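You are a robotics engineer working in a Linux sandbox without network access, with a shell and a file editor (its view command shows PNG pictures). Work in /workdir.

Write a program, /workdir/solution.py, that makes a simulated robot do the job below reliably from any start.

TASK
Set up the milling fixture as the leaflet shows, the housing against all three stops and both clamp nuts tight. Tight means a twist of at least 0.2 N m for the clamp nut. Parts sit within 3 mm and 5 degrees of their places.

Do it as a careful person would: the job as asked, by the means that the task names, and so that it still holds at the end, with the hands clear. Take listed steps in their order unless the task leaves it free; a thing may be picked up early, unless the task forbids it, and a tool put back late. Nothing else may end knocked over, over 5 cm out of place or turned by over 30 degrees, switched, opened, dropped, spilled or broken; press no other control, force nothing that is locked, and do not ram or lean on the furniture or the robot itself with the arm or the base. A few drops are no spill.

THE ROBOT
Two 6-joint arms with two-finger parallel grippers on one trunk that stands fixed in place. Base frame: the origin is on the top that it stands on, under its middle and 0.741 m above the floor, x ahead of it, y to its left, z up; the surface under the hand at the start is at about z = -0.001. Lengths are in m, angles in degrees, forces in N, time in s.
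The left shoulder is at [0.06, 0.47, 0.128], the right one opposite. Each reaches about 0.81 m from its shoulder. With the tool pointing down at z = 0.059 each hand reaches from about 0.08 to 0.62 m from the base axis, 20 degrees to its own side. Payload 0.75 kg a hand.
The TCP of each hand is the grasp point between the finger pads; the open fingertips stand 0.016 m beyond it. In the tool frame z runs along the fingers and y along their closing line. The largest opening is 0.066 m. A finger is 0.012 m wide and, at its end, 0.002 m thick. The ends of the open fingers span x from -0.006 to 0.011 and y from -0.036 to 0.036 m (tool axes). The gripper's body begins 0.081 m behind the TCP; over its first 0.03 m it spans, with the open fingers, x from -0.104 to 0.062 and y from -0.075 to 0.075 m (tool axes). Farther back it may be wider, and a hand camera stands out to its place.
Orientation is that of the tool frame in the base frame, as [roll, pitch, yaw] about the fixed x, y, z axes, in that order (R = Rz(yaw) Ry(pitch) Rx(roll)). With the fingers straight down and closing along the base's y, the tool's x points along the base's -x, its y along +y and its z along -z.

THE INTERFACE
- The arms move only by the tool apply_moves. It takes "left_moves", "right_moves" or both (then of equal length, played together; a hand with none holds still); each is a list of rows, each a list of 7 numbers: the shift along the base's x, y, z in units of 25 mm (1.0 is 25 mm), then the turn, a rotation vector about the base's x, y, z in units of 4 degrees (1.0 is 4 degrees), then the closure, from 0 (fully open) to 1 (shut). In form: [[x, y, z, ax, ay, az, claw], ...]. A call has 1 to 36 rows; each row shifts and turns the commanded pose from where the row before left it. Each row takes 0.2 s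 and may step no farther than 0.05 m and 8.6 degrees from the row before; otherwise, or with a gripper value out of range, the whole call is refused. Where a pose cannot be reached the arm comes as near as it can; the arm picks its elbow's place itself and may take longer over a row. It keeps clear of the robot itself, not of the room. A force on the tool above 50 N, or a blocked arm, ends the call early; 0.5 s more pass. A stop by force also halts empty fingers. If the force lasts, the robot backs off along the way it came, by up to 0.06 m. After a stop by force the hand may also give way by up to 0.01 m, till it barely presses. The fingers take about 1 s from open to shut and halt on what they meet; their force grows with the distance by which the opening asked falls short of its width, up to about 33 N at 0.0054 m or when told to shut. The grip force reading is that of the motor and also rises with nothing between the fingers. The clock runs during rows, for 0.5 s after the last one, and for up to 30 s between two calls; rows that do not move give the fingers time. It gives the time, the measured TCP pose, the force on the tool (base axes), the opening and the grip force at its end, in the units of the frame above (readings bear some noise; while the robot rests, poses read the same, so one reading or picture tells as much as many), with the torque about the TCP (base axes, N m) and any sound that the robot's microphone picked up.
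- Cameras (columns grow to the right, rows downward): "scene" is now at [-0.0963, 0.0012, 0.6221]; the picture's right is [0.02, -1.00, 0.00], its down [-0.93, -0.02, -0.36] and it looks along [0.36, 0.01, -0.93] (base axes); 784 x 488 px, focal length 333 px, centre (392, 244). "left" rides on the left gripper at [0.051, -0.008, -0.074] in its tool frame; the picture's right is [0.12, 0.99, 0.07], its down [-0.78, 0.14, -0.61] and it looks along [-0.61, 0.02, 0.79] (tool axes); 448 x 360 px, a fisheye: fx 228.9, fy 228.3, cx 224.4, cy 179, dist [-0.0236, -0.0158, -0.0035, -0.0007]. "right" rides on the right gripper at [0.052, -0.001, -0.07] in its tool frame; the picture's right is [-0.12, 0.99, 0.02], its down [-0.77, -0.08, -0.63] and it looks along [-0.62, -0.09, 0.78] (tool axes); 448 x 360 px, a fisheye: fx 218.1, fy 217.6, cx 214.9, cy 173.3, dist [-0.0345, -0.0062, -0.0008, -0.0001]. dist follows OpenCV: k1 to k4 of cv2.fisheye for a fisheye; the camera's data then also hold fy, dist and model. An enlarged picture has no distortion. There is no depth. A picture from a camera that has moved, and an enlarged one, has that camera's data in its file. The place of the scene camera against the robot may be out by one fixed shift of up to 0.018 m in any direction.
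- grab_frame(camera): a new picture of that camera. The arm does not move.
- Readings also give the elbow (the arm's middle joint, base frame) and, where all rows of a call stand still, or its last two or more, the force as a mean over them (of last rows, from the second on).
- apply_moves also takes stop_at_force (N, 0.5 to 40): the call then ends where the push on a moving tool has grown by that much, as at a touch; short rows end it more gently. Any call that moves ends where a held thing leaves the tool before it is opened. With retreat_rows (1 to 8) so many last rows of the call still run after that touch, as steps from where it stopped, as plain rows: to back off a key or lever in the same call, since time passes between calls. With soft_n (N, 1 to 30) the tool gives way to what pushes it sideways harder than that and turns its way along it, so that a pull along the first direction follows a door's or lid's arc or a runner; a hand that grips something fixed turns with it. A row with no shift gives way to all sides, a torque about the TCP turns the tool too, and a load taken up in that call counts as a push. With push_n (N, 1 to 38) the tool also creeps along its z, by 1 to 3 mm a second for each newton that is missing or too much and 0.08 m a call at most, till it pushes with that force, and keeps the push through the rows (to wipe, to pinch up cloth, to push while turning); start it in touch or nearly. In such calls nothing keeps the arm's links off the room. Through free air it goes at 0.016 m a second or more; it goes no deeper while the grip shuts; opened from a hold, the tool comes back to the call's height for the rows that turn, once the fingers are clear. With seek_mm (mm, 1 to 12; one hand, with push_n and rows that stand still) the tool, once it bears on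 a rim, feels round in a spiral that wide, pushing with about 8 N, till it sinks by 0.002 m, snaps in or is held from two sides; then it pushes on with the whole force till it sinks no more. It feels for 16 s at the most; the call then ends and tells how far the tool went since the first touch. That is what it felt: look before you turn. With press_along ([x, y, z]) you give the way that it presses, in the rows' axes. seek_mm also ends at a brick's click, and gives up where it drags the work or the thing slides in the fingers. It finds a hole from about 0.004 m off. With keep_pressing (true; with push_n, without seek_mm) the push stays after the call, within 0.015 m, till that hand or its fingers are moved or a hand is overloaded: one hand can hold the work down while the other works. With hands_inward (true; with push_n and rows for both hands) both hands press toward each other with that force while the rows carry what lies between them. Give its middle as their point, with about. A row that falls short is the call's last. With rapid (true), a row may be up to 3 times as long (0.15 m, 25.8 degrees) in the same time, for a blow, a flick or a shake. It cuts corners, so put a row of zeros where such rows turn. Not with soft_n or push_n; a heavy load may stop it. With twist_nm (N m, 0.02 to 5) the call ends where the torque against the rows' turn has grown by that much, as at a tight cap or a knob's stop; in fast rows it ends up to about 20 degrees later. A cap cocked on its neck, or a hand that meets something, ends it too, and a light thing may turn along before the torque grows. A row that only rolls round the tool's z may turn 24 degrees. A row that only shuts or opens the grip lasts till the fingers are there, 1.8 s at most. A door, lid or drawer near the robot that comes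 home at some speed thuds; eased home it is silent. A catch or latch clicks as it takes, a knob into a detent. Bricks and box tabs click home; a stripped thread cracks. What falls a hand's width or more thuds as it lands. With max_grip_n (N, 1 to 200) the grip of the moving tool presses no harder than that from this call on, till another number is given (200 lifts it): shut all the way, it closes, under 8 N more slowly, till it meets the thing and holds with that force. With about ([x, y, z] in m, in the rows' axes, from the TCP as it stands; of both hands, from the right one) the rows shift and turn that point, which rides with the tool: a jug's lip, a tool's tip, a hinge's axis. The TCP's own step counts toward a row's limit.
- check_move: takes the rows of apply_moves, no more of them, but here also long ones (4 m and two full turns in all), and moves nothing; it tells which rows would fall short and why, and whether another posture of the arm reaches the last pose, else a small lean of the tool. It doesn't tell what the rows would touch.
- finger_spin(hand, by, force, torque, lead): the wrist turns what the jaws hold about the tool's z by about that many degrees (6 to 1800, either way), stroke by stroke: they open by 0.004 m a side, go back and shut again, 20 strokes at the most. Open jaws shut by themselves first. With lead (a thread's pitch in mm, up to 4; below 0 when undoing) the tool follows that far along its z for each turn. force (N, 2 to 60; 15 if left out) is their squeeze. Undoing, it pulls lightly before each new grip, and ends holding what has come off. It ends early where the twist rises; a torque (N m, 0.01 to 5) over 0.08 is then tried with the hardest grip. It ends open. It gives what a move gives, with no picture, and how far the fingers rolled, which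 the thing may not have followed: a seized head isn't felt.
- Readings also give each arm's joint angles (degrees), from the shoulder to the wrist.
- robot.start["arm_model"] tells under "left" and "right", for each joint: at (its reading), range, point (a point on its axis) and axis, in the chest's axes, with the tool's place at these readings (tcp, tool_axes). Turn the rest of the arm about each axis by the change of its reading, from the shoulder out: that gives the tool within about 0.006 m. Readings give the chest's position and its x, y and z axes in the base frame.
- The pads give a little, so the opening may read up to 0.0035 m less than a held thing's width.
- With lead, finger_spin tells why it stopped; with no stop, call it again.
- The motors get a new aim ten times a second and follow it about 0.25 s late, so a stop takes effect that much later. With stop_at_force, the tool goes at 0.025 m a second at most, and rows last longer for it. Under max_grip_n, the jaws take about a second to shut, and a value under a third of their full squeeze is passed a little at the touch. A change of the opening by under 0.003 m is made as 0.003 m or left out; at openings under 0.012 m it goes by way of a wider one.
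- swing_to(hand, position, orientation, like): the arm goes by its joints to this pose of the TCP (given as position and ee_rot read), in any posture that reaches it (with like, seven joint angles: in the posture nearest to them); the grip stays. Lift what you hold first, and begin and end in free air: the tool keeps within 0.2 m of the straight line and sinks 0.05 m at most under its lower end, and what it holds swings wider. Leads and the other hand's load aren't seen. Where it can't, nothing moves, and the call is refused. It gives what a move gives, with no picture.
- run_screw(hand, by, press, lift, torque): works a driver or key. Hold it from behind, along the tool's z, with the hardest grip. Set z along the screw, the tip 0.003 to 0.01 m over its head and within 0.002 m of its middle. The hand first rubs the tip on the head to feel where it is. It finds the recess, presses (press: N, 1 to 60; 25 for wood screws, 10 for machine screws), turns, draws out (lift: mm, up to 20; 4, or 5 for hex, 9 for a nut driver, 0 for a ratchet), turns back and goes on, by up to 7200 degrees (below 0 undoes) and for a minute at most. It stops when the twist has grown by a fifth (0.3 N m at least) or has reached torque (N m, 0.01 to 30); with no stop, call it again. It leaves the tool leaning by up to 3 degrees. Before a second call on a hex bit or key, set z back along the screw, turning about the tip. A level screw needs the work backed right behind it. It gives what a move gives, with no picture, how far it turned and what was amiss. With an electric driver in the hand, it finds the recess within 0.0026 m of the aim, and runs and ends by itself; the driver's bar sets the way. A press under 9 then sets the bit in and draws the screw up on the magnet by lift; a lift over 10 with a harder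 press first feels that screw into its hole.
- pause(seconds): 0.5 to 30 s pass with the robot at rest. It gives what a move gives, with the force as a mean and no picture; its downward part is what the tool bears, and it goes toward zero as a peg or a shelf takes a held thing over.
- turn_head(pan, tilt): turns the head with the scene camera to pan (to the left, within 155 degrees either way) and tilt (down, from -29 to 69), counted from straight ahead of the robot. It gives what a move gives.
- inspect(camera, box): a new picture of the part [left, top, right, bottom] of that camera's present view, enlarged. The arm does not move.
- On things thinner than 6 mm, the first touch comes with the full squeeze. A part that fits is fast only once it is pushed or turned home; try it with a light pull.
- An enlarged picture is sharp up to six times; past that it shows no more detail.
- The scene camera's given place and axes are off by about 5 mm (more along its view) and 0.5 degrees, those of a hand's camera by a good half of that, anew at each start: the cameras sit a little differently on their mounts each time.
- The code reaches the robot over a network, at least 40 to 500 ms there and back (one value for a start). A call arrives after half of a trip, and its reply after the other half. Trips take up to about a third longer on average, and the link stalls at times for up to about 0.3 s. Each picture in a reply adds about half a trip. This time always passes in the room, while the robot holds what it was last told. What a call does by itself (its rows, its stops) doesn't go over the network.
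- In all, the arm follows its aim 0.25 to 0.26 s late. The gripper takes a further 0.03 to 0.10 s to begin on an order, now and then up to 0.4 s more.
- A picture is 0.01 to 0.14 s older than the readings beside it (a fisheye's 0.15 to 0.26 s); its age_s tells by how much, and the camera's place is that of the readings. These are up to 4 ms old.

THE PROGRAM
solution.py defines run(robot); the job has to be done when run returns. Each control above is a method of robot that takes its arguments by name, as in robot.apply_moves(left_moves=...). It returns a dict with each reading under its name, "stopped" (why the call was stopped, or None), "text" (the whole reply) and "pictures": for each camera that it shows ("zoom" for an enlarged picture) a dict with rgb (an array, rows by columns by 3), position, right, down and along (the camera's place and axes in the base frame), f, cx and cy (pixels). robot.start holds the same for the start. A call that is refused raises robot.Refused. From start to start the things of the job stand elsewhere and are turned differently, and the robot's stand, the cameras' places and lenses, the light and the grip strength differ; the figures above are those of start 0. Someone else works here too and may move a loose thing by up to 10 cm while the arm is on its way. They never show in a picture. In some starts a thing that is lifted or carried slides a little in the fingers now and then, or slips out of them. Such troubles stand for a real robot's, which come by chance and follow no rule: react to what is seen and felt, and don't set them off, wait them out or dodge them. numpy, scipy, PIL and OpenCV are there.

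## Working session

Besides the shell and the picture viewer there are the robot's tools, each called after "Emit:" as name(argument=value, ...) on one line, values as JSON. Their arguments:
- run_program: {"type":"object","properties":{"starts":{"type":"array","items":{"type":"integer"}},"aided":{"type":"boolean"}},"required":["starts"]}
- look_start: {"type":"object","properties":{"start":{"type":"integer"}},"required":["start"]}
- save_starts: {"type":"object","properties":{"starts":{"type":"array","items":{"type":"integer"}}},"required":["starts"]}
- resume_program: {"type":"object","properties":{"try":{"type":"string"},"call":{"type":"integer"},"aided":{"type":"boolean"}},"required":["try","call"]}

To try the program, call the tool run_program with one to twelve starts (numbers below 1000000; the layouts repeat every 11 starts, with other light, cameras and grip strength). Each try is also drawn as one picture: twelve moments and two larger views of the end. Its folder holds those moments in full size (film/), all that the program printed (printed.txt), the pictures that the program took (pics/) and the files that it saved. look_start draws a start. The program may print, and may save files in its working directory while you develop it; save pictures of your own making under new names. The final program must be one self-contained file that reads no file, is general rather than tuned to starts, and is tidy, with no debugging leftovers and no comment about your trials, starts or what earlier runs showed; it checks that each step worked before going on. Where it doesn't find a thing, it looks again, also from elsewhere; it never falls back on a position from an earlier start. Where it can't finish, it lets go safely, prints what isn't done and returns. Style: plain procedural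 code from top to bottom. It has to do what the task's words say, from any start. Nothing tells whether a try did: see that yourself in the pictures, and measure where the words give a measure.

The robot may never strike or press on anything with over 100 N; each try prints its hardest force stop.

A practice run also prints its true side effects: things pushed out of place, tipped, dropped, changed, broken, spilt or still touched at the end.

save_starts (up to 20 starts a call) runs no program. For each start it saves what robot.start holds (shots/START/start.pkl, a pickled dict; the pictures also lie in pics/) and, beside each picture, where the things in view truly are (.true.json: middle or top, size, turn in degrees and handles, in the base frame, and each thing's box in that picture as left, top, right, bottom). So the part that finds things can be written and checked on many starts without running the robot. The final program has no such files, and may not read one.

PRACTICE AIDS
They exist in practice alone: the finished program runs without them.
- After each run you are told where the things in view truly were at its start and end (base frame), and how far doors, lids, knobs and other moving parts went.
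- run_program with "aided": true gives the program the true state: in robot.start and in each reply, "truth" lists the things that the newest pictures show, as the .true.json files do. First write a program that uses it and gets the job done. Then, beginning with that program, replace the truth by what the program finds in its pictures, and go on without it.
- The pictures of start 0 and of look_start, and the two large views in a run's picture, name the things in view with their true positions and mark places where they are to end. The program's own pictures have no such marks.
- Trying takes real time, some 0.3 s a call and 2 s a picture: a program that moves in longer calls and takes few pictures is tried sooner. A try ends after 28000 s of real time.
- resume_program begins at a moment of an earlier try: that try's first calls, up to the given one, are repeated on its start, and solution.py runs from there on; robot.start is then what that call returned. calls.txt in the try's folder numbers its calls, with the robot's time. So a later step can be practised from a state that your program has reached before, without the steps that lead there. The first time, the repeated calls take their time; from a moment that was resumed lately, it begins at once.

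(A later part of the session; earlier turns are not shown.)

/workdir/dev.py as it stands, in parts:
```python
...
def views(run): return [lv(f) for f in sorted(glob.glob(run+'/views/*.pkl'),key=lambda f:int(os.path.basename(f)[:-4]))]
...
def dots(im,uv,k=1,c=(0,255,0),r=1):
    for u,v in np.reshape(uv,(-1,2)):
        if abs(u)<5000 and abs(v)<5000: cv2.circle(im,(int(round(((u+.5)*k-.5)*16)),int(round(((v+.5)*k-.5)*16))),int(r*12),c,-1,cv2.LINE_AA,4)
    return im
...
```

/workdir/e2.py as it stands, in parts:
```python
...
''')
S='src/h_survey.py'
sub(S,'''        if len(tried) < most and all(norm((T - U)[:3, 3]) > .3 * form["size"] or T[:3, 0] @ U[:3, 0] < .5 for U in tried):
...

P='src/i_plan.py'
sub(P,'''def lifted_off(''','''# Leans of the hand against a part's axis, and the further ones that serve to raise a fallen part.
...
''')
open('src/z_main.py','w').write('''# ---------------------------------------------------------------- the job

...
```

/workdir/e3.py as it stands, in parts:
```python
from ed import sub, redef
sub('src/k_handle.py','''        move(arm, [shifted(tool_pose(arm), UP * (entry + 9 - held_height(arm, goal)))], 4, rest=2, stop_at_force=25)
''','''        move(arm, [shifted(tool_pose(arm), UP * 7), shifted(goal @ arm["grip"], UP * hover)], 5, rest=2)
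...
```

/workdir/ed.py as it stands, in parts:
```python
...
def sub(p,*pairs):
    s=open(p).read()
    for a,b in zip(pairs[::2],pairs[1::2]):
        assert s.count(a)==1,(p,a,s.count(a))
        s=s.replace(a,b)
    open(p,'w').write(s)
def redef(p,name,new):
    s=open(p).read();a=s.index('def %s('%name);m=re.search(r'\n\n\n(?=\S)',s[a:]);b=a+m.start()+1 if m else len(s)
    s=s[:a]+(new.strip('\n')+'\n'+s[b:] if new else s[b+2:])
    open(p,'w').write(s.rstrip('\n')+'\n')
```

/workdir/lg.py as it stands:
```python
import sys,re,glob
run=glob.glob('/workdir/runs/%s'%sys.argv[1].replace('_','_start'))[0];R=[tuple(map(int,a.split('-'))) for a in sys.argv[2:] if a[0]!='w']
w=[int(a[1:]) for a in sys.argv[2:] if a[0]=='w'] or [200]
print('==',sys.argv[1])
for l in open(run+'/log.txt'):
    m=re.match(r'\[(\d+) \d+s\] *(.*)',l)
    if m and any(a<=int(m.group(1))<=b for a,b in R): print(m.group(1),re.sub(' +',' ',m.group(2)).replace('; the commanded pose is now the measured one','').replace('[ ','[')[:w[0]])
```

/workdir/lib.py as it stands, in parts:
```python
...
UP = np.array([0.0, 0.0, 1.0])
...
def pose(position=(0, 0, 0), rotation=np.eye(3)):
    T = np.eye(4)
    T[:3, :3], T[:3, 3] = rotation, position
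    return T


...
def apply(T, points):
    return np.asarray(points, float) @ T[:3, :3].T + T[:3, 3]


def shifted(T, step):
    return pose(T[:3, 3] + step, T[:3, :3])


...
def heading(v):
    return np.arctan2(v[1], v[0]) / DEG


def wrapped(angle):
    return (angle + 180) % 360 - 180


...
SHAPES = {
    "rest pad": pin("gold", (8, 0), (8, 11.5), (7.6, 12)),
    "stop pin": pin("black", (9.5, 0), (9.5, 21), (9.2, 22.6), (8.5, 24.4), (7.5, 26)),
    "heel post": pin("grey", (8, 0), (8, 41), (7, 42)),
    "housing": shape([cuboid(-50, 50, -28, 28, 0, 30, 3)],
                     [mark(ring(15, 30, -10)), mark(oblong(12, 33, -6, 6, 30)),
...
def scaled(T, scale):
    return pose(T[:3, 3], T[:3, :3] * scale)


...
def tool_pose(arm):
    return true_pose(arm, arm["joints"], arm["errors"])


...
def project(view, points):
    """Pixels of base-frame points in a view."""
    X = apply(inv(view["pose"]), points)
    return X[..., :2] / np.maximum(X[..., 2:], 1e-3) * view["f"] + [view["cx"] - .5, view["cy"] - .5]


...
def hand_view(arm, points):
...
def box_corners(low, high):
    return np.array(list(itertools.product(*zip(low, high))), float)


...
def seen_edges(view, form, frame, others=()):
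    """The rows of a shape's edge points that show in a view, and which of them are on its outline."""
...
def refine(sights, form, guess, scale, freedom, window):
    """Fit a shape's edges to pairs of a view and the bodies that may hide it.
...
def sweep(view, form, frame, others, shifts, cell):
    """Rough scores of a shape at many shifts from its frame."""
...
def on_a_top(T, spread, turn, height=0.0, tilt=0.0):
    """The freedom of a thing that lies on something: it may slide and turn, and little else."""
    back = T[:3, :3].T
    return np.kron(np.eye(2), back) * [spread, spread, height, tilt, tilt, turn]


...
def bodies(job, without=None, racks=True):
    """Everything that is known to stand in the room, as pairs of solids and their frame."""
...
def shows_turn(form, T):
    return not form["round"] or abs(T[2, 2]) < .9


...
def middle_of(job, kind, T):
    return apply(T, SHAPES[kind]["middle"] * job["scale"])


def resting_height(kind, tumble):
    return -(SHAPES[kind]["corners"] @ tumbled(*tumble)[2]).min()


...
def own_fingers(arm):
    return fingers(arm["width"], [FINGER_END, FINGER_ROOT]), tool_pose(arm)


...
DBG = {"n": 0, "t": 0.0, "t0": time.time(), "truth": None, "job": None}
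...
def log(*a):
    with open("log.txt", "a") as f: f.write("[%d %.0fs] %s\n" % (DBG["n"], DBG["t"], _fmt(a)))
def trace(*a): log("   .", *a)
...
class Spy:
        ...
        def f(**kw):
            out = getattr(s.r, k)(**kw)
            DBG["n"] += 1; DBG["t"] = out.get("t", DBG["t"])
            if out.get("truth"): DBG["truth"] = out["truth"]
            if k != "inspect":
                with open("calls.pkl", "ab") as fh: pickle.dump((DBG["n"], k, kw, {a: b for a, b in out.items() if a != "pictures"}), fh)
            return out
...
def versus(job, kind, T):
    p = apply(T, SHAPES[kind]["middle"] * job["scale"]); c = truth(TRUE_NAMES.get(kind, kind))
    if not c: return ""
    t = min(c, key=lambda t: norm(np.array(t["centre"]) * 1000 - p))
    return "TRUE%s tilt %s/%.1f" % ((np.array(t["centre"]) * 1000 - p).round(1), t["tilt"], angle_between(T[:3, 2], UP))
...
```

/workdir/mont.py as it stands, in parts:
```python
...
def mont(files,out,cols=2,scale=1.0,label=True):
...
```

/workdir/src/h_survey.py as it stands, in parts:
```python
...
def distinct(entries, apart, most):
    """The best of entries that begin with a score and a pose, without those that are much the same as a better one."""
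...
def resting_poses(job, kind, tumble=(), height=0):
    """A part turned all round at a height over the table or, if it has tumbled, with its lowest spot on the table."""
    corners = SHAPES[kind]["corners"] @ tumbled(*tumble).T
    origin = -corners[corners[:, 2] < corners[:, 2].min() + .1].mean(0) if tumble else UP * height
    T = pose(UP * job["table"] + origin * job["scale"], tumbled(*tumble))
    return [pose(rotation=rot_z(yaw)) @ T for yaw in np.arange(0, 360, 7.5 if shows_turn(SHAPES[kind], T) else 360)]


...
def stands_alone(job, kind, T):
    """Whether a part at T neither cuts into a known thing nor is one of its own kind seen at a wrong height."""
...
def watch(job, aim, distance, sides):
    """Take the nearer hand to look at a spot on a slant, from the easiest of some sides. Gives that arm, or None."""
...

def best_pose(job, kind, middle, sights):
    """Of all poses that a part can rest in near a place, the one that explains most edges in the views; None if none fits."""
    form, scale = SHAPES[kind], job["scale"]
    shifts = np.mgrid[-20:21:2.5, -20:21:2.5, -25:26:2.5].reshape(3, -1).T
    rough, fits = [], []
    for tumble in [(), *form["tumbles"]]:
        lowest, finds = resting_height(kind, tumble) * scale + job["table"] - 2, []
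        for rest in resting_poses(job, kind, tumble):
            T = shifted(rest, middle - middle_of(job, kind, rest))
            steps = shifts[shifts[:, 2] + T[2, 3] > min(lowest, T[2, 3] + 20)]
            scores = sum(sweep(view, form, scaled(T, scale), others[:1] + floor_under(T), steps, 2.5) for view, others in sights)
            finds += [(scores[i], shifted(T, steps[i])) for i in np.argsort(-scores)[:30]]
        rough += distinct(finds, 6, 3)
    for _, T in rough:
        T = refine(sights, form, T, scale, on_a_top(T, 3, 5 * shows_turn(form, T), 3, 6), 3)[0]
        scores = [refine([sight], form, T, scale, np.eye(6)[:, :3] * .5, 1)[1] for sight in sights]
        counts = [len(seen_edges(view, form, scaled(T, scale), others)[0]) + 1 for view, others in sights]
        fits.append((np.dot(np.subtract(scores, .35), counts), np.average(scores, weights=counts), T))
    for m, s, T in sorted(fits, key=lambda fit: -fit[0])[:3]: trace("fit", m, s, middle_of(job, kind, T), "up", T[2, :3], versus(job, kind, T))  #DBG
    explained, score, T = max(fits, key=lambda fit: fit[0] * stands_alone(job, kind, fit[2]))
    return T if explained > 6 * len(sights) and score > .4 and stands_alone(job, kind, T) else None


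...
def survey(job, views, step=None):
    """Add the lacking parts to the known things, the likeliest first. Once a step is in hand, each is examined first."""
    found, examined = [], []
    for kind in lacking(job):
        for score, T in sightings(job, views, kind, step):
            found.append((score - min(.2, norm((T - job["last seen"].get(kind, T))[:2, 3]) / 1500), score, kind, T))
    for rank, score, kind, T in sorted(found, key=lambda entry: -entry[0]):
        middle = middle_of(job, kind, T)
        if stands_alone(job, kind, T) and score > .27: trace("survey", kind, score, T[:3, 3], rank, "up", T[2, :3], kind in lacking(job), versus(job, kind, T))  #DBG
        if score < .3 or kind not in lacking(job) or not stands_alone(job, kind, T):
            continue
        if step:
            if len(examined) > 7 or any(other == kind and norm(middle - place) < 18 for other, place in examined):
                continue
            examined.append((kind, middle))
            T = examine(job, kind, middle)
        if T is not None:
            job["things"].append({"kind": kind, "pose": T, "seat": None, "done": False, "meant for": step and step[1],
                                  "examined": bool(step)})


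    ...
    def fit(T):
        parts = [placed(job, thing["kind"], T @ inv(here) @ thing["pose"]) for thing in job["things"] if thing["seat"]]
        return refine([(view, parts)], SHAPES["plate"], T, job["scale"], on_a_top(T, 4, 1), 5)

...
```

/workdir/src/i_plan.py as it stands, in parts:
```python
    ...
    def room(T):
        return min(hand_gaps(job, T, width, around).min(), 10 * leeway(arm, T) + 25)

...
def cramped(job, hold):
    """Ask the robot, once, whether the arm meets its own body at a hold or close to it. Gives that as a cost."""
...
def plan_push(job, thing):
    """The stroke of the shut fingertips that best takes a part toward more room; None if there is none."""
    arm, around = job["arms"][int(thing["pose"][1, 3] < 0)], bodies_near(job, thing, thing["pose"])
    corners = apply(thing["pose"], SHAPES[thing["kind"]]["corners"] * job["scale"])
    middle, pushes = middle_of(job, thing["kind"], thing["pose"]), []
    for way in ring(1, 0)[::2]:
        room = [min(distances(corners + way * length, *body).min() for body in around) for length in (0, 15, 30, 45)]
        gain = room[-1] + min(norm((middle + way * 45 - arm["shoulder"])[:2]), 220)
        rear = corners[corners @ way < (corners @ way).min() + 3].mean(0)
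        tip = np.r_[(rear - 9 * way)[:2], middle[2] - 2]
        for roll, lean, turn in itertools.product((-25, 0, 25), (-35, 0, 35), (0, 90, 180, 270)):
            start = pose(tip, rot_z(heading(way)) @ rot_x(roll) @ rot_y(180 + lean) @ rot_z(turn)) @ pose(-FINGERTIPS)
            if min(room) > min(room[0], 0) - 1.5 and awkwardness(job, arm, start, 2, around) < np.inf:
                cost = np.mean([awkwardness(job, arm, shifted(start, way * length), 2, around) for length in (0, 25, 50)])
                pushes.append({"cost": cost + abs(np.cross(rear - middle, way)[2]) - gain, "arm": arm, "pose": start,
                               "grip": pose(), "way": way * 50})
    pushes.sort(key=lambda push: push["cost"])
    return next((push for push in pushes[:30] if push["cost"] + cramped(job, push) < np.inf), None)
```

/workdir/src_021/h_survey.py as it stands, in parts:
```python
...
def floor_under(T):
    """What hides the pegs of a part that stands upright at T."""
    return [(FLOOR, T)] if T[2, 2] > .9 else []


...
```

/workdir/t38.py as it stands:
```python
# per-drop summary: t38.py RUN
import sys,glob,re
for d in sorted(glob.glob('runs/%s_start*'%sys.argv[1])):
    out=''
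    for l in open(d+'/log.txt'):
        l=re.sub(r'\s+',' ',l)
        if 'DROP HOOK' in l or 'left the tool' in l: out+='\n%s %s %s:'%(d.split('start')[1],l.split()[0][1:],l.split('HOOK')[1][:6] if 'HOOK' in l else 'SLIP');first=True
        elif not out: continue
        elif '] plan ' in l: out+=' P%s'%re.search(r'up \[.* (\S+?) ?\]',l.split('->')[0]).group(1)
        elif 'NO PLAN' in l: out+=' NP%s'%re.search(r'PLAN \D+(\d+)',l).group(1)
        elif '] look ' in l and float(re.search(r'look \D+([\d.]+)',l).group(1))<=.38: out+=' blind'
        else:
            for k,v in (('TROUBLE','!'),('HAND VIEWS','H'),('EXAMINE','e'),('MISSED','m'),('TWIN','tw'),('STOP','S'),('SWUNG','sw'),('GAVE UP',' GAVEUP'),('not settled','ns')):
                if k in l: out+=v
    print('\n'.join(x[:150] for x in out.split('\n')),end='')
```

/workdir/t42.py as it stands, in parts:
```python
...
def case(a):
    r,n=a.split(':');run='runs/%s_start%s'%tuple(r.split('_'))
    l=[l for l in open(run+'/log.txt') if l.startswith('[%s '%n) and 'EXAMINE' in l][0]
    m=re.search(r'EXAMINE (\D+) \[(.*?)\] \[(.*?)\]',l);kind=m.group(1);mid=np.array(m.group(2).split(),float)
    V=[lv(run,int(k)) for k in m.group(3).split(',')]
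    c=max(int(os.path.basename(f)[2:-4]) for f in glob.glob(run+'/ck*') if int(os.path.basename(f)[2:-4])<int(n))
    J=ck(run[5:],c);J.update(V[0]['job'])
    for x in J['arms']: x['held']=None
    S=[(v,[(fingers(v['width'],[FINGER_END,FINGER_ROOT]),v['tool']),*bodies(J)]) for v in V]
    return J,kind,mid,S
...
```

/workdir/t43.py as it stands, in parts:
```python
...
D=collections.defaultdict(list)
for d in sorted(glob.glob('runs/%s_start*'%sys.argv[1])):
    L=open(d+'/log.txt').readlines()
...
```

Emit:
run_program(starts=[0,1,2,3,5,15], aided=true)

```text
start 0: the program ran to its end; ended at 819 s after 413 calls; force stops 0; side effects: none; picture: runs/032_start0/film.png
truly, at the start (base frame, m): fixture plate middle [0.202, 0.007, 0.04], turned -85.0 degrees; rest pad middle [0.136, 0.337, 0.018], turned 147.0 degrees; rest pad middle [0.221, 0.249, 0.018], turned -45.0 degrees; rest pad middle [0.116, 0.243, 0.018], turned 106.0 degrees; stop pin middle [0.217, 0.344, 0.024], turned -6.0 degrees; stop pin middle [0.219, 0.297, 0.024], turned -167.0 degrees; stop pin middle [0.126, 0.29, 0.024], turned 90.0 degrees; heel post middle [0.309, -0.182, 0.032], turned 157.0 degrees; heel post middle [0.312, -0.23, 0.032], turned 26.0 degrees; setting block middle [0.316, -0.297, 0.025], turned 93.0 degrees; bearing housing middle [0.186, -0.215, 0.013], turned -73.0 degrees; strap clamp middle [0.059, -0.222, 0.005], turned -77.0 degrees; strap clamp middle [0.192, -0.346, 0.005], turned -121.0 degrees; clamp nut middle [0.035, 0.28, 0.006], turned -123.0 degrees; clamp nut middle [0.039, 0.124, 0.006], turned -87.0 degrees; leaflet middle [0.437, 0.117, 0.135], turned -96.0 degrees
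truly, at the end (base frame, m): fixture plate middle [0.202, 0.007, 0.04], turned -85.0 degrees; rest pad middle [0.096, 0.299, 0.006], turned -35.0 degrees; rest pad middle [0.216, 0.044, 0.02], turned -12.0 degrees; rest pad middle [0.116, 0.244, 0.018], turned 107.0 degrees; stop pin middle [0.217, 0.344, 0.024], turned -6.0 degrees; stop pin middle [0.219, 0.296, 0.024], turned -167.0 degrees; stop pin middle [0.125, 0.291, 0.024], turned 91.0 degrees; heel post middle [0.309, -0.182, 0.032], turned 157.0 degrees; heel post middle [0.312, -0.23, 0.032], turned 26.0 degrees; setting block middle [0.316, -0.297, 0.025], turned 93.0 degrees; bearing housing middle [0.186, -0.215, 0.013], turned -73.0 degrees; strap clamp middle [0.059, -0.222, 0.005], turned -77.0 degrees; strap clamp middle [0.192, -0.346, 0.005], turned -121.0 degrees; clamp nut middle [0.035, 0.28, 0.006], turned -123.0 degrees; clamp nut middle [0.039, 0.124, 0.006], turned -87.0 degrees; stop block middle [0.219, 0.296, 0.009], turned -87.0 degrees
Not done: the rest pad at (-38, -18) mm on the plate.
Not done: the rest pad at (38, 0) mm on the plate.
Not done: the stop pin at (-34, 38) mm on the plate.
Not done: the stop pin at (34, 38) mm on the plate.
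Not done: the stop pin at (-60, -21) mm on the plate.
Not done: the housing at (-0, 0) mm on the plate.
Not done: the heel post at (-118, 0) mm on the plate.
Not done: the heel post at (118, 0) mm on the plate.
Not done: the setting block at (82, -48) mm on the plate.
Not done: the strap at (-82, 0) mm on the plate.
Not done: the strap at (82, 0) mm on the plate.
Not done: the nut at (-82, 0) mm on the plate.
Not done: the nut at (82, 0) mm on the plate.

start 1: the program ran to its end; ended at 954 s after 804 calls; force stops 2, the hardest at 72 N; side effects: none; picture: runs/032_start1/film.png
truly, at the start (base frame, m): fixture plate middle [0.181, 0.053, 0.036], turned -82.0 degrees; rest pad middle [0.174, 0.353, 0.013], turned -122.0 degrees; rest pad middle [0.154, 0.306, 0.013], turned -112.0 degrees; rest pad middle [0.135, 0.258, 0.013], turned 99.0 degrees; stop pin middle [0.288, 0.307, 0.02], turned 177.0 degrees; stop pin middle [0.294, 0.256, 0.02], turned 154.0 degrees; stop pin middle [0.301, 0.205, 0.02], turned 82.0 degrees; heel post middle [0.371, -0.126, 0.028], turned -73.0 degrees; heel post middle [0.369, -0.177, 0.028], turned 25.0 degrees; setting block middle [0.365, -0.249, 0.021], turned 87.0 degrees; bearing housing middle [0.191, -0.263, 0.008], turned -88.0 degrees; strap clamp middle [0.019, -0.117, -0.001], turned -97.0 degrees; strap clamp middle [0.102, -0.295, -0.001], turned -106.0 degrees; clamp nut middle [0.008, 0.314, 0.0], turned -56.0 degrees; clamp nut middle [0.01, 0.173, 0.0], turned -104.0 degrees; heel block middle [0.368, -0.198, 0.003], turned -93.0 degrees
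truly, at the end (base frame, m): fixture plate middle [0.181, 0.053, 0.036], turned -82.0 degrees; rest pad middle [0.174, 0.353, 0.013], turned -122.0 degrees; rest pad middle [0.057, 0.348, 0.0], turned -116.0 degrees; rest pad middle [0.134, 0.258, 0.013], turned 99.0 degrees; stop pin middle [0.288, 0.307, 0.02], turned 177.0 degrees; stop pin middle [0.294, 0.256, 0.02], turned 154.0 degrees; stop pin middle [0.301, 0.205, 0.02], turned 82.0 degrees; heel post middle [0.371, -0.126, 0.028], turned -73.0 degrees; heel post middle [0.369, -0.177, 0.028], turned 25.0 degrees; setting block middle [0.365, -0.249, 0.021], turned 87.0 degrees; bearing housing middle [0.191, -0.263, 0.008], turned -88.0 degrees; strap clamp middle [0.019, -0.117, -0.001], turned -97.0 degrees; strap clamp middle [0.102, -0.295, -0.001], turned -106.0 degrees; clamp nut middle [0.008, 0.314, 0.0], turned -56.0 degrees; clamp nut middle [0.01, 0.173, 0.0], turned -104.0 degrees; stop block middle [0.294, 0.256, 0.003], turned -83.0 degrees
Not done: the rest pad at (-38, 18) mm on the plate.
Not done: the rest pad at (-38, -18) mm on the plate.
Not done: the rest pad at (38, 0) mm on the plate.
Not done: the stop pin at (-34, 38) mm on the plate.
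Not done: the stop pin at (34, 38) mm on the plate.
Not done: the stop pin at (-60, -21) mm on the plate.
Not done: the housing at (-0, 0) mm on the plate.
Not done: the heel post at (-118, 0) mm on the plate.
Not done: the heel post at (118, 0) mm on the plate.
Not done: the setting block at (82, -48) mm on the plate.
Not done: the strap at (-82, 0) mm on the plate.
Not done: the strap at (82, 0) mm on the plate.
Not done: the nut at (-82, 0) mm on the plate.
Not done: the nut at (82, 0) mm on the plate.

start 2: the program ran to its end; ended at 820 s after 507 calls; force stops 0; side effects: none; picture: runs/032_start2/film.png
truly, at the start (base frame, m): fixture plate middle [0.157, 0.0, 0.037], turned -86.0 degrees; rest pad middle [0.2, 0.308, 0.015], turned 26.0 degrees; rest pad middle [0.118, 0.244, 0.015], turned 97.0 degrees; rest pad middle [0.188, 0.262, 0.015], turned -38.0 degrees; stop pin middle [0.114, 0.291, 0.022], turned 68.0 degrees; stop pin middle [0.286, -0.274, 0.022], turned -166.0 degrees; stop pin middle [0.123, 0.197, 0.022], turned -128.0 degrees; heel post middle [0.276, -0.228, 0.029], turned -144.0 degrees; heel post middle [0.213, 0.353, 0.029], turned -76.0 degrees; setting block middle [0.3, -0.339, 0.022], turned 102.0 degrees; bearing housing middle [0.16, -0.278, 0.011], turned -115.0 degrees; strap clamp middle [-0.038, -0.199, 0.002], turned -65.0 degrees; strap clamp middle [0.103, -0.237, 0.002], turned -114.0 degrees; clamp nut middle [0.012, 0.267, 0.004], turned -50.0 degrees; clamp nut middle [0.037, 0.147, 0.004], turned -64.0 degrees; leaflet middle [0.391, 0.052, 0.14], turned -91.0 degrees
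truly, at the end (base frame, m): fixture plate middle [0.157, 0.0, 0.037], turned -86.0 degrees; rest pad middle [0.117, 0.346, 0.004], turned 68.0 degrees; rest pad middle [0.118, 0.244, 0.015], turned 97.0 degrees; rest pad middle [0.171, 0.037, 0.017], turned -9.0 degrees; stop pin middle [0.114, 0.291, 0.022], turned 68.0 degrees; stop pin middle [0.286, -0.274, 0.022], turned -166.0 degrees; stop pin middle [0.123, 0.197, 0.022], turned -128.0 degrees; heel post middle [0.276, -0.228, 0.029], turned -144.0 degrees; heel post middle [0.212, 0.356, 0.029], turned -77.0 degrees; setting block middle [0.3, -0.339, 0.022], turned 102.0 degrees; bearing housing middle [0.16, -0.278, 0.011], turned -115.0 degrees; strap clamp middle [-0.038, -0.199, 0.002], turned -65.0 degrees; strap clamp middle [0.103, -0.237, 0.002], turned -114.0 degrees; clamp nut middle [0.012, 0.267, 0.004], turned -50.0 degrees; clamp nut middle [0.037, 0.147, 0.004], turned -64.0 degrees; heel block middle [0.29, -0.293, 0.006], turned -78.0 degrees
Not done: the rest pad at (-38, -18) mm on the plate.
Not done: the rest pad at (38, 0) mm on the plate.
Not done: the stop pin at (-34, 38) mm on the plate.
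Not done: the stop pin at (34, 38) mm on the plate.
Not done: the stop pin at (-60, -21) mm on the plate.
Not done: the housing at (-0, 0) mm on the plate.
Not done: the heel post at (-118, 0) mm on the plate.
Not done: the heel post at (118, 0) mm on the plate.
Not done: the setting block at (82, -48) mm on the plate.
Not done: the strap at (-82, 0) mm on the plate.
Not done: the strap at (82, 0) mm on the plate.
Not done: the nut at (-82, 0) mm on the plate.
Not done: the nut at (82, 0) mm on the plate.

start 3: the program ran to its end; ended at 3996 s after 2533 calls; force stops 0; side effects: fixture stop was dropped, not set down; fixture stop was dropped, not set down; fixture strap was dropped, not set down; fixture strap was dropped, not set down; picture: runs/032_start3/film.png
truly, at the start (base frame, m): fixture plate middle [0.171, -0.028, 0.037], turned -76.0 degrees; rest pad middle [0.182, 0.291, 0.015], turned -152.0 degrees; rest pad middle [0.062, 0.252, 0.015], turned -169.0 degrees; rest pad middle [0.182, 0.242, 0.015], turned -164.0 degrees; stop pin middle [0.072, 0.3, 0.022], turned -143.0 degrees; stop pin middle [0.053, 0.205, 0.022], turned 31.0 degrees; stop pin middle [0.182, 0.194, 0.022], turned 113.0 degrees; heel post middle [0.339, -0.187, 0.029], turned 170.0 degrees; heel post middle [0.348, -0.235, 0.029], turned -97.0 degrees; setting block middle [0.361, -0.302, 0.023], turned 101.0 degrees; bearing housing middle [0.218, -0.258, 0.01], turned -84.0 degrees; strap clamp middle [0.016, -0.238, 0.002], turned -87.0 degrees; strap clamp middle [0.214, -0.432, 0.002], turned -87.0 degrees; clamp nut middle [0.081, 0.139, 0.003], turned -111.0 degrees; clamp nut middle [-0.045, 0.083, 0.003], turned -42.0 degrees; leaflet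 middle [0.394, 0.109, 0.124], turned -77.0 degrees
truly, at the end (base frame, m): fixture plate middle [0.171, -0.028, 0.037], turned -76.0 degrees; rest pad middle [0.145, 0.003, 0.017], turned 118.0 degrees; rest pad middle [0.179, 0.012, 0.017], turned 46.0 degrees; rest pad middle [0.18, -0.064, 0.017], turned -140.0 degrees; stop pin middle [0.137, 0.024, 0.024], turned -110.0 degrees; stop pin middle [0.199, 0.013, 0.024], turned -44.0 degrees; stop pin middle [0.215, -0.051, 0.024], turned 141.0 degrees; heel post middle [0.143, 0.083, 0.031], turned -120.0 degrees; heel post middle [0.199, -0.14, 0.031], turned -20.0 degrees; setting block middle [0.145, -0.117, 0.024], turned -76.0 degrees; bearing housing middle [0.171, -0.027, 0.043], turned -77.0 degrees; strap clamp middle [0.152, 0.05, 0.064], turned -76.0 degrees; strap clamp middle [0.19, -0.106, 0.064], turned 104.0 degrees; clamp nut middle [0.065, -0.023, 0.009], turned 66.0 degrees; clamp nut middle [0.19, -0.106, 0.083], turned 173.0 degrees; stop block middle [0.182, 0.247, 0.005], turned -89.0 degrees

start 5: the program ran to its end; ended at 2813 s after 1791 calls; force stops 0; side effects: none; picture: runs/032_start5/film.png
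truly, at the start (base frame, m): fixture plate middle [0.208, -0.028, 0.038], turned -97.0 degrees; rest pad middle [0.153, 0.321, 0.015], turned -121.0 degrees; rest pad middle [0.142, 0.272, 0.015], turned -80.0 degrees; rest pad middle [0.262, 0.216, 0.015], turned 58.0 degrees; stop pin middle [0.277, -0.341, 0.022], turned -153.0 degrees; stop pin middle [0.13, 0.224, 0.022], turned 52.0 degrees; stop pin middle [0.281, 0.262, 0.022], turned 78.0 degrees; heel post middle [0.277, -0.291, 0.03], turned -85.0 degrees; heel post middle [0.3, 0.308, 0.03], turned -107.0 degrees; setting block middle [0.275, -0.411, 0.023], turned 89.0 degrees; bearing housing middle [0.174, -0.275, 0.01], turned -81.0 degrees; strap clamp middle [0.033, -0.188, 0.001], turned -84.0 degrees; strap clamp middle [-0.006, -0.31, 0.001], turned -73.0 degrees; clamp nut middle [-0.009, 0.277, 0.003], turned -89.0 degrees; clamp nut middle [0.059, 0.222, 0.003], turned -87.0 degrees; leaflet middle [0.468, 0.059, 0.121], turned -91.0 degrees
truly, at the end (base frame, m): fixture plate middle [0.208, -0.028, 0.038], turned -97.0 degrees; rest pad middle [0.195, 0.012, 0.017], turned 100.0 degrees; rest pad middle [0.23, 0.008, 0.017], turned 135.0 degrees; rest pad middle [0.204, -0.065, 0.017], turned 120.0 degrees; stop pin middle [0.242, -0.066, 0.024], turned 171.0 degrees; stop pin middle [0.25, 0.002, 0.024], turned -70.0 degrees; stop pin middle [0.195, 0.035, 0.024], turned 96.0 degrees; heel post middle [0.194, -0.144, 0.032], turned -30.0 degrees; heel post middle [0.223, 0.089, 0.032], turned 141.0 degrees; setting block middle [0.151, -0.103, 0.025], turned -96.0 degrees; bearing housing middle [0.209, -0.027, 0.044], turned -97.0 degrees; strap clamp middle [0.218, 0.054,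 0.065], turned -96.0 degrees; strap clamp middle [0.198, -0.109, 0.065], turned 83.0 degrees; clamp nut middle [0.218, 0.054, 0.085], turned 65.0 degrees; clamp nut middle [0.198, -0.109, 0.085], turned 33.0 degrees; heel block middle [0.27, -0.366, 0.005], turned -90.0 degrees

start 15: the program ran to its end; ended at 2772 s after 1692 calls; force stops 0; side effects: none; picture: runs/032_start15/film.png
truly, at the start (base frame, m): fixture plate middle [0.201, 0.024, 0.039], turned -89.0 degrees; rest pad middle [0.166, 0.323, 0.017], turned 16.0 degrees; rest pad middle [0.169, 0.277, 0.017], turned -39.0 degrees; rest pad middle [0.172, 0.23, 0.017], turned 39.0 degrees; stop pin middle [0.306, -0.14, 0.024], turned -2.0 degrees; stop pin middle [0.306, -0.186, 0.024], turned -20.0 degrees; stop pin middle [0.302, 0.335, 0.024], turned 51.0 degrees; heel post middle [0.301, 0.242, 0.031], turned 88.0 degrees; heel post middle [0.302, 0.288, 0.031], turned 37.0 degrees; setting block middle [0.307, -0.252, 0.025], turned 90.0 degrees; bearing housing middle [0.186, -0.242, 0.013], turned -59.0 degrees; strap clamp middle [0.009, -0.196, 0.005], turned -84.0 degrees; strap clamp middle [0.085, -0.224, 0.005], turned -98.0 degrees; clamp nut middle [0.033, 0.267, 0.006], turned -80.0 degrees; clamp nut middle [0.027, 0.173, 0.006], turned -53.0 degrees; leaflet middle [0.493, 0.078, 0.133], turned -96.0 degrees
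truly, at the end (base frame, m): fixture plate middle [0.201, 0.024, 0.039], turned -89.0 degrees; rest pad middle [0.184, 0.059, 0.019], turned -51.0 degrees; rest pad middle [0.217, 0.06, 0.019], turned -40.0 degrees; rest pad middle [0.202, -0.012, 0.019], turned -67.0 degrees; stop pin middle [0.236, 0.056, 0.026], turned -49.0 degrees; stop pin middle [0.238, -0.007, 0.026], turned 12.0 degrees; stop pin middle [0.18, 0.08, 0.026], turned 37.0 degrees; heel post middle [0.203, -0.087, 0.033], turned 38.0 degrees; heel post middle [0.199, 0.134, 0.033], turned -114.0 degrees; setting block middle [0.158, -0.054, 0.026], turned -89.0 degrees; bearing housing middle [0.202, 0.025, 0.045], turned -89.0 degrees; strap clamp middle [0.2, 0.101, 0.064], turned -89.0 degrees; strap clamp middle [0.202, -0.052, 0.064], turned -88.0 degrees; clamp nut middle [0.2, 0.1, 0.082], turned -166.0 degrees; clamp nut middle [0.203, -0.053, 0.082], turned -14.0 degrees; stop block middle [0.299, 0.289, 0.008], turned -89.0 degrees
```

```bash
cd /workdir; sed -i "s/('EXAMINE','e'),/('EXAMINE','e'),('NUDGE','N'),/" t38.py && python3 t38.py 032 | cut -c1-150 | grep -v ':!e P[-0-9.]* P1. *$\|:!e P[-0-9.]* P0. P1. *$'
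```

```text
0 173  rest :!e NP0!e NP0!e NP0!e NP0!e NP0!e NP0!e NP0!e NP0!e NP0!e NP0!e NP0!e GAVEUP
1 94  rest :!e NP19NSSS!e NP14!e NP21NSSS!e NP18!e NP19NSSS!e NP18NSSS!e NP18!e NP19NSSS!e NP16!e NP19NSSS!e NP19NSSS!e GAVEUP
15 98  rest :!e P1.sw P1.
15 165  rest :!e P1.mm P1.
15 767  heel :!e P1.mmmmm P1.
15 873  setti:!e P-0.sw P1.mmm P1.
15 1079  strap:!e P-1. blind!e NP0!e NP0N!e NP0N!e P1.mmm P1. P1. P1. P1.
15 1361  nut :!e P1. P1. P1. P1. P1.
15 1515  nut :!e P1. P1. P1. P1. P1.
2 167  rest :!e NP0!e NP0!e NP0!e NP0!e NP0!e NP0!e NP0!e NP0!e NP0!e NP0!e NP0!e GAVEUP
3 95  rest :!e P0. P0.
3 487  stop :!e NP0N!e NP0N!e P-0. P0. P1. P1.
3 692  stop :!e NP18NS!e NP18NS!e P-0.3 P0. P0. P0.nsmns P1.
3 1123  heel :!e P1.m
3 1179 SLIP:nsm!e P1. P1.
3 1228  setti:!e P-0. P1. P1.
3 1331  strap:!e P1. P1.S!e P1.
3 1480  strap:!e P1. P1. P1. P1. P1.
3 1684  nut :!eee P1. P1. P1. NP0!ee NP0N!eeeeeeHe NP0!ee NP0!ee NP0!ee NP0!ee NP0!ee NP0!ee NP0!ee NP0!ee NP0!ee GAVEUP P1.
3 2366  nut :!e P1. P1. P1. P1. P1.
5 359  stop :!e NP0N!e P-0. P0. P1.
5 741  heel :!e P-0.6 P0. blind!e P0. P1.
5 865  heel :!ee P1.ns P1.
5 945  setti:!ee P-0.9 P-1. P0. P1.
5 1149  strap:!Se P1.nsm P1. P1. P1. P1.
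5 1286  nut :!e P1. P1. P1. P-0. blind!ee P0. P1. P1.
5 1556  nut :!ee P1. P1. P1. P0. P0. P1.
```

```bash
cd /workdir && cat > f2.sh <<'E'
python3 lg.py $1 $2 w${4:-150} | grep -v "\. settled\|\. feel\|\. held\|plate\|checkpoint\|press\|travel\|survey\|TROUBLE\|refused\|LOST" | sed 's/TRUE.*//' | head -$3
E
bash f2.sh 032_1 110-175 9 170| grep -v "fit\|EXAM"; python3 lg.py 032_1 94-800 w200 | grep -i "force" | head -3;  bash f2.sh 032_15 1079-1340 60 140 | grep -v "held\|home\|gripped"; bash f2.sh 032_3 692-790 30 170 | grep "NUDGE\|STOP\|NO PLAN"
```

```text
== 032_1
128 NO PLAN rest pad 19 187 [58.2 344.72 -0.28] up [-0.97 0.03 0.24]
144 NUDGE [-0. -50. 0.] [0.35 0.57 -0.74] -173.93
146 STOP left , approached as far as the arm can: row 2 (row 2: the arm would meet the robot's body; short by 0.008 m and 0.0 degrees)
148 STOP left , approached as far as the arm can: row 2 (row 2: the arm would meet the robot's body; short by 0.006 m and 0.0 degrees)
150 STOP left , approached as far as the arm can: row 3 (row 3: the arm would meet the robot's body; short by 0.007 m and 0.0 degrees)
152 RESYNC [0.13 -1.06 -1.8 -0.09 3.02 0.29]
401 STOP left stopped in row 5 (left hand): the force on the tool passed its limit at 62 N (the readings are from after the stop) (hand on the robot's body) [0. -3.6 4.6]
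715 STOP left stopped in row 5 (left hand): the force on the tool passed its limit at 72 N (the readings are from after the stop) (hand on the robot's body) [-1.2 -3.5 3. ]
== 032_15
1079 DROP HOOK strap
1096 EXAMINE strap [25.51 -243.67 5.37] [1093, 1096] 
1096 . fit 38.28 0.46 [25.78 -243.23 4.95] up [0.02 0. -1. ] 
1096 . fit 38.08 0.46 [26.42 -242.74 4.88] up [0. 0. -1.] 
1096 . fit 37.03 0.46 [26.47 -242.68 4.91] up [0. 0. -1.] 
1098 plan strap [26. -243. 11.] up [0. 0. -1.] -> [234. -3. 24. 225. 90. 180.] ('right', 136) lean 139 span 22 cost 32.78 [77. 27. 115. 25. 74. 2
1101 look strap 0.63 [0.45 0.24 0.09] -0.65 
1103 look strap 0.68 [-0.03 -0.29 0.02] 0.05 
1126 look strap 0.20 [-1.95 2.7 -0.04] -0.52 
1144 EXAMINE strap [170.62 -160.29 5.37] [1141, 1144] 
1144 . fit 48.34 0.52 [172.95 -159.62 2.1 ] up [0.01 -0.15 -0.99] 
1144 . fit 39.30 0.47 [166.85 -153.44 1.98] up [0. -0.14 0.99] 
1144 . fit 38.89 0.47 [172.68 -159.49 2.36] up [-0.02 -0.14 0.99] 
1144 NO PLAN strap 0 110 [172.65 -160.47 7.65] up [0.01 -0.15 -0.99]
1162 EXAMINE strap [170.61 -160.3 5.37] [1159, 1162] 
1162 . fit 42.84 0.50 [172.6 -159.47 2.52] up [0.02 -0.17 -0.98] 
1162 . fit 41.43 0.49 [172.74 -159.82 2.82] up [0.02 -0.17 -0.99] 
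1162 . fit 40.66 0.48 [167.11 -153.79 2.26] up [0. -0.16 0.99] 
1162 NO PLAN strap 0 110 [172.16 -160.41 8.04] up [0.02 -0.17 -0.98]
1163 NUDGE [35.36 -35.36 0. ] [0. -0. -1.] -242.48
1192 EXAMINE strap [204.39 -195.83 5.37] [1189, 1192] 
1192 . fit 50.99 0.53 [204.4 -193.46 3.11] up [0.01 -0.17 -0.99] 
1192 . fit 37.06 0.47 [201.02 -189.86 2.67] up [0.01 -0.16 0.99] 
1192 . fit 32.94 0.45 [206.33 -195.54 3.39] up [-0.02 -0.16 0.99] 
1192 NO PLAN strap 0 110 [204.01 -194.41 8.64] up [0.01 -0.17 -0.99]
1193 NUDGE [-35.36 -35.36 0. ] [-0. -0. -1.] -239.58
1221 EXAMINE strap [170.16 -229.51 5.37] [1218, 1221] 
1221 . fit 32.57 0.45 [170.22 -228.87 5.4 ] up [0.03 -0.09 1. ] 
1221 . fit 25.87 0.44 [169.27 -228.59 5.26] up [0.01 -0.01 -1. ] 
1221 . fit 25.30 0.44 [169.56 -228.93 5.21] up [0. 0. -1.] 
1223 plan strap [170. -228. -0.] up [0. -0.1 1. ] -> [82 0 42 180] ('right', 0) lean 0 span 22 cost 6.05 [67. 7. 129. 0. 39. -65.] [71. 33. 79. 1
1226 look strap 0.50 [-0.88 1.49 -0.01] 0.03 
1228 look strap 0.51 [0.41 -0.52 -0.14] -0.08 
1250 MISSED 1 7.91
1262 MISSED 2 7.90
1272 MISSED 3 7.86
1291 look strap 0.52 [-0.34 1.03 -0.18] 0.51 
1291 placed strap [1.04 0.32 -0.18] 0.51
1293 plan housing [205. 26. 31.] up [0. 0. 1.] -> [-0. 0. 12. 0.] ('right', 7) lean 0 span 52 cost 0.00 [74. 48. 56. 1. 75. -18.] [74. 48. 57. 1.
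1296 look housing 0.66 [-0.1 -0.84 -0.05] 0.09 
1299 look housing 0.63 [0.19 0.98 0.13] -0.01 
1299 placed housing [-1.06 0.71 -0.32] 0.11
1299 placed housing [-1.06 0.71 -0.32] 0.11
1303 plan strap [203. 101. 59.] up [0. 0. 1.] -> [-82 0 42 0] ('left', 0) lean 0 span 22 cost 0.05 [-66. 24. 91. -6. 67. 21.] [-66. 24. 91. -6. 6
1306 look strap 0.57 [-0.34 0.49 -0.01] 0.11 
1309 look strap 0.63 [0.21 -0.5 -0.42] -0.10 
1309 placed strap [-0.38 0.16 -0.61] 0.17
727 NO PLAN stop pin 18 69 [42.39 317.04 16.7 ] up [-0.87 -0.02 -0.5 ]
729 NUDGE [-19.13 -46.19 0. ] [0.22 0.53 -0.82] -191.91
734 STOP left stopped in row 5 (left hand): the force on the tool changed by as much as was asked; the commanded pose now lies on the row's line, as far along as the tool got
772 NO PLAN stop pin 18 69 [42.49 317.86 16.44] up [-0.87 -0. -0.5 ]
776 NUDGE [-19.13 -46.19 0. ] [0.54 0.4 -0.74] -190.68
785 STOP left stopped in row 11 (left hand): the force on the tool changed by as much as was asked; the commanded pose now lies on the row's line, as far along as the tool go
```

```bash
cd /workdir && cat > e1.py <<'E'
from ed import sub, redef
h='src/h_survey.py';i='src/i_plan.py';z='src/z_main.py';k='src/k_handle.py'
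redef(h,'best_pose','''
def fit_at_rest(job, kind, T, sights, tilt):
    """Fit a part to several views. Gives how much of their edges it explains, less if it leans, its score and its pose."""
    form, scale = SHAPES[kind], job["scale"]
    T = refine(sights, form, T, scale, on_a_top(T, 3, 5 * shows_turn(form, T), 3, tilt), 3)[0]
    gap = apply(T, form["corners"] * scale)[:, 2].min() - job["table"]
    if gap < 3:
        T = refine(sights, form, shifted(T, -gap * UP), scale, on_a_top(T, 2, 3 * shows_turn(form, T), .15), 2)[0]
    scores = np.array([refine([sight], form, T, scale, np.eye(6)[:, :3] * .4, 1)[1] for sight in sights])
    counts = [len(seen_edges(view, form, scaled(T, scale), others)[0]) + 1 for view, others in sights]
    leaning = np.abs(T[2, :3]).max() < .9999
    return (scores - .35 - .04 * leaning) @ counts * stands_alone(job, kind, T), np.average(scores, weights=counts), T


def best_pose(job, kind, middle, sights):
    """Of all poses that a part can rest in near a place, the one that the views bear out best; None if none fits."""
    form, scale, fits = SHAPES[kind], job["scale"], []
    shifts = np.mgrid[-20:21:2.5, -20:21:2.5, -25:26:2.5].reshape(3, -1).T
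    for tumble in [(), *form["tumbles"]]:
        lowest, finds = resting_height(kind, tumble) * scale + job["table"] - 2, []
        for rest in resting_poses(job, kind, tumble):
            T = shifted(rest, middle - middle_of(job, kind, rest))
            steps = shifts[shifts[:, 2] + T[2, 3] > min(lowest, T[2, 3] + 20)]
            scores = sum(sweep(view, form, scaled(T, scale), others[:1] + floor_under(T), steps, 2.5) for view, others in sights)
            finds += [(scores[i], shifted(T, steps[i])) for i in np.argsort(-scores)[:30]]
        fits += [fit_at_rest(job, kind, T, sights, tilt) for _, T in distinct(finds, 6, 3) for tilt in (0, 6)]
    for m, s, T in sorted(fits, key=lambda fit: -fit[0])[:3]: trace("fit", m, s, middle_of(job, kind, T), "up", T[2, :3], versus(job, kind, T))  #DBG
    DBG["fits"] = fits  #DBG
    explained, score, T = max(fits, key=lambda fit: fit[0])
    return T if explained > 6 * len(sights) and score > .39 else None
''')
redef(h,'examine','''
def examine(job, kind, T):
    """Look with a hand from two sides, across its length if can be, at what may be a part. Gives its pose, or None."""
    middle, reach, sights = middle_of(job, kind, T), SHAPES[kind]["size"] / 3 + 18, []
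    sides = heading(T[:, 0]) + np.array([65, -65, 115, -115, 90, -90, 35, -35, 145, -145, 0, 180])
    for _ in range(2):
        arm = watch(job, middle, 110, sides)
        if arm:
            sights.append((hand_view(arm, box_corners(middle - reach, middle + reach)), [own_fingers(arm), *bodies(job)]))
            sides = sides[np.abs(wrapped(sides - heading(-tool_pose(arm)[:, 0]))) > 58]
    log("EXAMINE", kind, middle, [view["id"] for view, _ in sights], versus(job, kind, T))  #DBG
    return best_pose(job, kind, middle, sights) if sights else None
''')
sub(h,'T = examine(job, kind, middle)','T = examine(job, kind, T)')
sub(i,'''        for roll, lean, turn in itertools.product((-25''','''        if min(room) < min(room[0], 0) - 1.5 or norm((tip - arm["shoulder"])[:2]) < 135:
            continue
        for roll, lean, turn in itertools.product((-25''','if min(room) > min(room[0], 0) - 1.5 and awkwardness','if awkwardness',
'if push["cost"] + cramped(job, push) < np.inf), None)','if push["cost"] < np.inf and not cramped(job, push)), None)')
E
python3 e1.py && python3 build.py && cat > t47.py <<'E'
from t42 import *
lib.trace=lambda *a:None
for d in sorted(glob.glob('runs/%s_start*'%sys.argv[1])):
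    L=open(d+'/log.txt').readlines();seen=[]
    for a,b in zip(L,L[1:]):
        if 'EXAMINE '+sys.argv[2] in a and ' fit ' in b and float(b.split('fit')[1].split()[0])>15:
            tag='%s_%s:%s'%(sys.argv[1],d.split('start')[1],a.split()[0][1:]);J,kind,mid,S=case(tag)
            if any(norm(mid-m)<10 for m in seen): continue
            seen.append(mid);T=best_pose(J,kind,mid,S);F=sorted(lib.DBG['fits'],key=lambda f:-f[0]);o=[f for f in F if (f[2]*F[0][2])[:3,:3].sum()<2][0]
            print(tag,T is not None,mid.round(),*['| %.0f %.2f up %.2f'%(f[0],f[1],f[2][2,2]) for f in (F[0],o)],re.sub(r'\s+',' ',b.split('TRUE')[-1])[-30:],flush=True)
E
(timeout 560 python3 t47.py 031 strap > o1.txt &  timeout 560 python3 t47.py 032 strap > o2.txt; wait); cat o1.txt o2.txt | tr -s ' '
```

```text
031_10:924 True [ 42. -257. 0.] | 44 0.49 up 1.00 | 30 0.46 up -1.00 [ 3. 0.3 -0.7] tilt 0/0.7 
031_10:1000 True [ 246. -406. 0.] | 67 0.56 up 1.00 | 47 0.51 up -1.00 [ 3.4 0.1 -0.7] tilt 0/1.3 
031_4:1228 True [156. 107. 26.] | 57 0.55 up 1.00 | 41 0.49 up -1.00 48.2 -303.9 -22. ] tilt 0/2.2 
031_4:1300 True [ 93. -210. 5.] | 33 0.45 up 1.00 | 21 0.42 up -1.00 [ -7.9 -14.9 -0.4] tilt 0/0.8 
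031_4:1424 True [ 154. -154. 5.] | 56 0.55 up -1.00 | 45 0.51 up -1.00 68.7 -70.1 -0.8] tilt 0/179.6 
031_4:1432 True [145. 200. 5.] | 50 0.52 up -1.00 | 36 0.47 up -1.00 6.9 -396.7 -0.8] tilt 0/177.8 
031_6:976 True [ 184. -295. 7.] | 62 0.53 up 1.00 | 54 0.52 up -1.00 [ 3.6 2.1 -0.8] tilt 0/0.3 
031_6:1043 True [ 205. -410. 7.] | 70 0.60 up -1.00 | 59 0.55 up -1.00 4.6 2.5 -1.2] tilt 180/179.3 
031_6:1125 True [ 215. -130. 75.] | 39 0.51 up 1.00 | 13 0.43 up -1.00 [ 1.5 3.4 -1.2] tilt 4/3.3 
031_7:1269 True [ 5. -217. 1.] | 41 0.48 up -1.00 | 31 0.44 up 1.00 [ 0.1 0.1 -0.6] tilt 0/1.0 
031_7:1317 True [ 185. -518. 1.] | 69 0.55 up 1.00 | 54 0.52 up -1.00 [ 0.2 -0.3 -1.1] tilt 0/0.5 
031_7:1361 True [ 266. -571. 1.] | 58 0.53 up -1.00 | 42 0.48 up -1.00 0.3 -0.2 -1.4] tilt 180/179.9 
031_8:1193 True [ 5. -142. -2.] | 48 0.49 up 1.00 | 41 0.48 up -1.00 [ 2.7 -1.2 -0.4] tilt 0/0.2 
031_8:1266 True [ 117. -323. -2.] | 24 0.43 up -1.00 | 21 0.41 up 1.00 [ 4.7 0.4 -1.1] tilt 0/3.0 
031_8:1345 False [252. -15. 21.] | -0 0.29 up 1.00 | 0 0.47 up 1.00 64.4 -41.9 60.6] tilt 4/168.3 
031_8:1416 False [252. 48. 21.] | 0 0.42 up 1.00 | -0 0.27 up 0.00 [-68.4 52. 64.7] tilt 2/177.5 
031_9:364 True [ 98. -243. -0.] | 59 0.53 up 1.00 | 40 0.48 up -1.00 [-2.6 -1.3 0.7] tilt 0/0.4 
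031_9:1287 True [ 12. -325. -0.] | 33 0.44 up 1.00 | 25 0.43 up -1.00 [-3.4 0.2 0.6] tilt 0/0.3 
031_9:1301 False [193. 295. 5.] | 5 0.37 up 0.00 | 4 0.36 up 0.00 58.5 -228.8 55.4] tilt 0/83.7 
031_9:1307 False [184. 284. 24.] | 5 0.37 up 0.00 | 5 0.41 up 0.05 56.7 -227.6 52.7] tilt 0/87.2 
031_9:1312 False [126. 29. 95.] | -0 0.29 up 0.00 | 0 0.36 up 0.00 13.9 15.8 -27.6] tilt 0/90.5 
031_9:1318 False [161. 247. 24.] | 0 0.35 up 0.00 | 0 0.63 up 1.00 -30.4 -172.2 58.4] tilt 0/2.9 
032_15:1021 True [ 7. -214. 5.] | 25 0.42 up 1.00 | 14 0.40 up -1.00 [-1.9 -1.8 0.5] tilt 0/0.6 
032_15:1096 True [ 26. -244. 5.] | 30 0.44 up -1.00 | 20 0.41 up -1.00 -0.8 -1.8 0.1] tilt 180/178.6 
032_15:1144 True [ 171. -160. 5.] | 22 0.42 up -1.00 | 22 0.42 up -1.00 [-4. -1.4 2.9] tilt 180/171.6 
032_15:1192 True [ 204. -196. 5.] | 26 0.43 up -1.00 | 22 0.42 up -1.00 -1.4 -2.5 1.9] tilt 180/170.3 
032_15:1221 True [ 170. -230. 5.] | 24 0.43 up -1.00 | 22 0.42 up -1.00 [-2.2 -0.1 -0.4] tilt 180/5.2 
032_3:1348 True [ 28. -244. 3.] | 62 0.53 up 1.00 | 33 0.45 up -1.00 [-4.3 -0.7 -0.9] tilt 0/0.5 
032_3:1411 True [ 219. -432. 3.] | 96 0.62 up 1.00 | 55 0.52 up -1.00 [-5.2 -1.4 -1. ] tilt 0/1.4 
032_3:1497 True [ 215. -442. 3.] | 96 0.62 up 1.00 | 63 0.54 up -1.00 [-4.8 -2.1 -0.8] tilt 0/0.9 
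032_5:1091 True [ 27. -196. 2.] | 41 0.47 up 1.00 | 26 0.43 up -1.00 [ 3.4 -0.1 -0.4] tilt 0/0.5 
032_5:1166 True [ -13. -311. 2.] | 37 0.46 up 1.00 | 33 0.45 up -1.00 [ 4.5 -0.9 -0.6] tilt 0/0.9 
```

```bash
cd /workdir && cat > t48.py <<'E'
from t42 import *
lib.trace=lambda *a:None;ims=[];out=[]
for a in sys.argv[1:]:
    J,kind,mid,S=case(a[1:]);best_pose(J,kind,mid,S);T=max([f for f in lib.DBG['fits'] if f[2][2,2]*int(a[0]+'1')>.9],key=lambda f:f[0])[2]
    for s in S:
        e,_=seen_edges(s[0],SHAPES[kind],scaled(T,J['scale']),s[1]);p=project(s[0],apply(scaled(T,J['scale']),e[:,:3]))
        im=bgr(s[0],1.5);im=(255*(im/255.)**.6).astype('u1');im=dots(im,p,1.5,r=.8);c=np.clip((p.mean(0)*1.5).astype(int),190,482)
        ims.append(im[c[1]-190:c[1]+190,c[0]-190:c[0]+190])
mont(ims,'v/a.png',3)
E
python3 t48.py +031_7:1269 +031_8:1266 -032_15:1096
```

```text
(no output)
```

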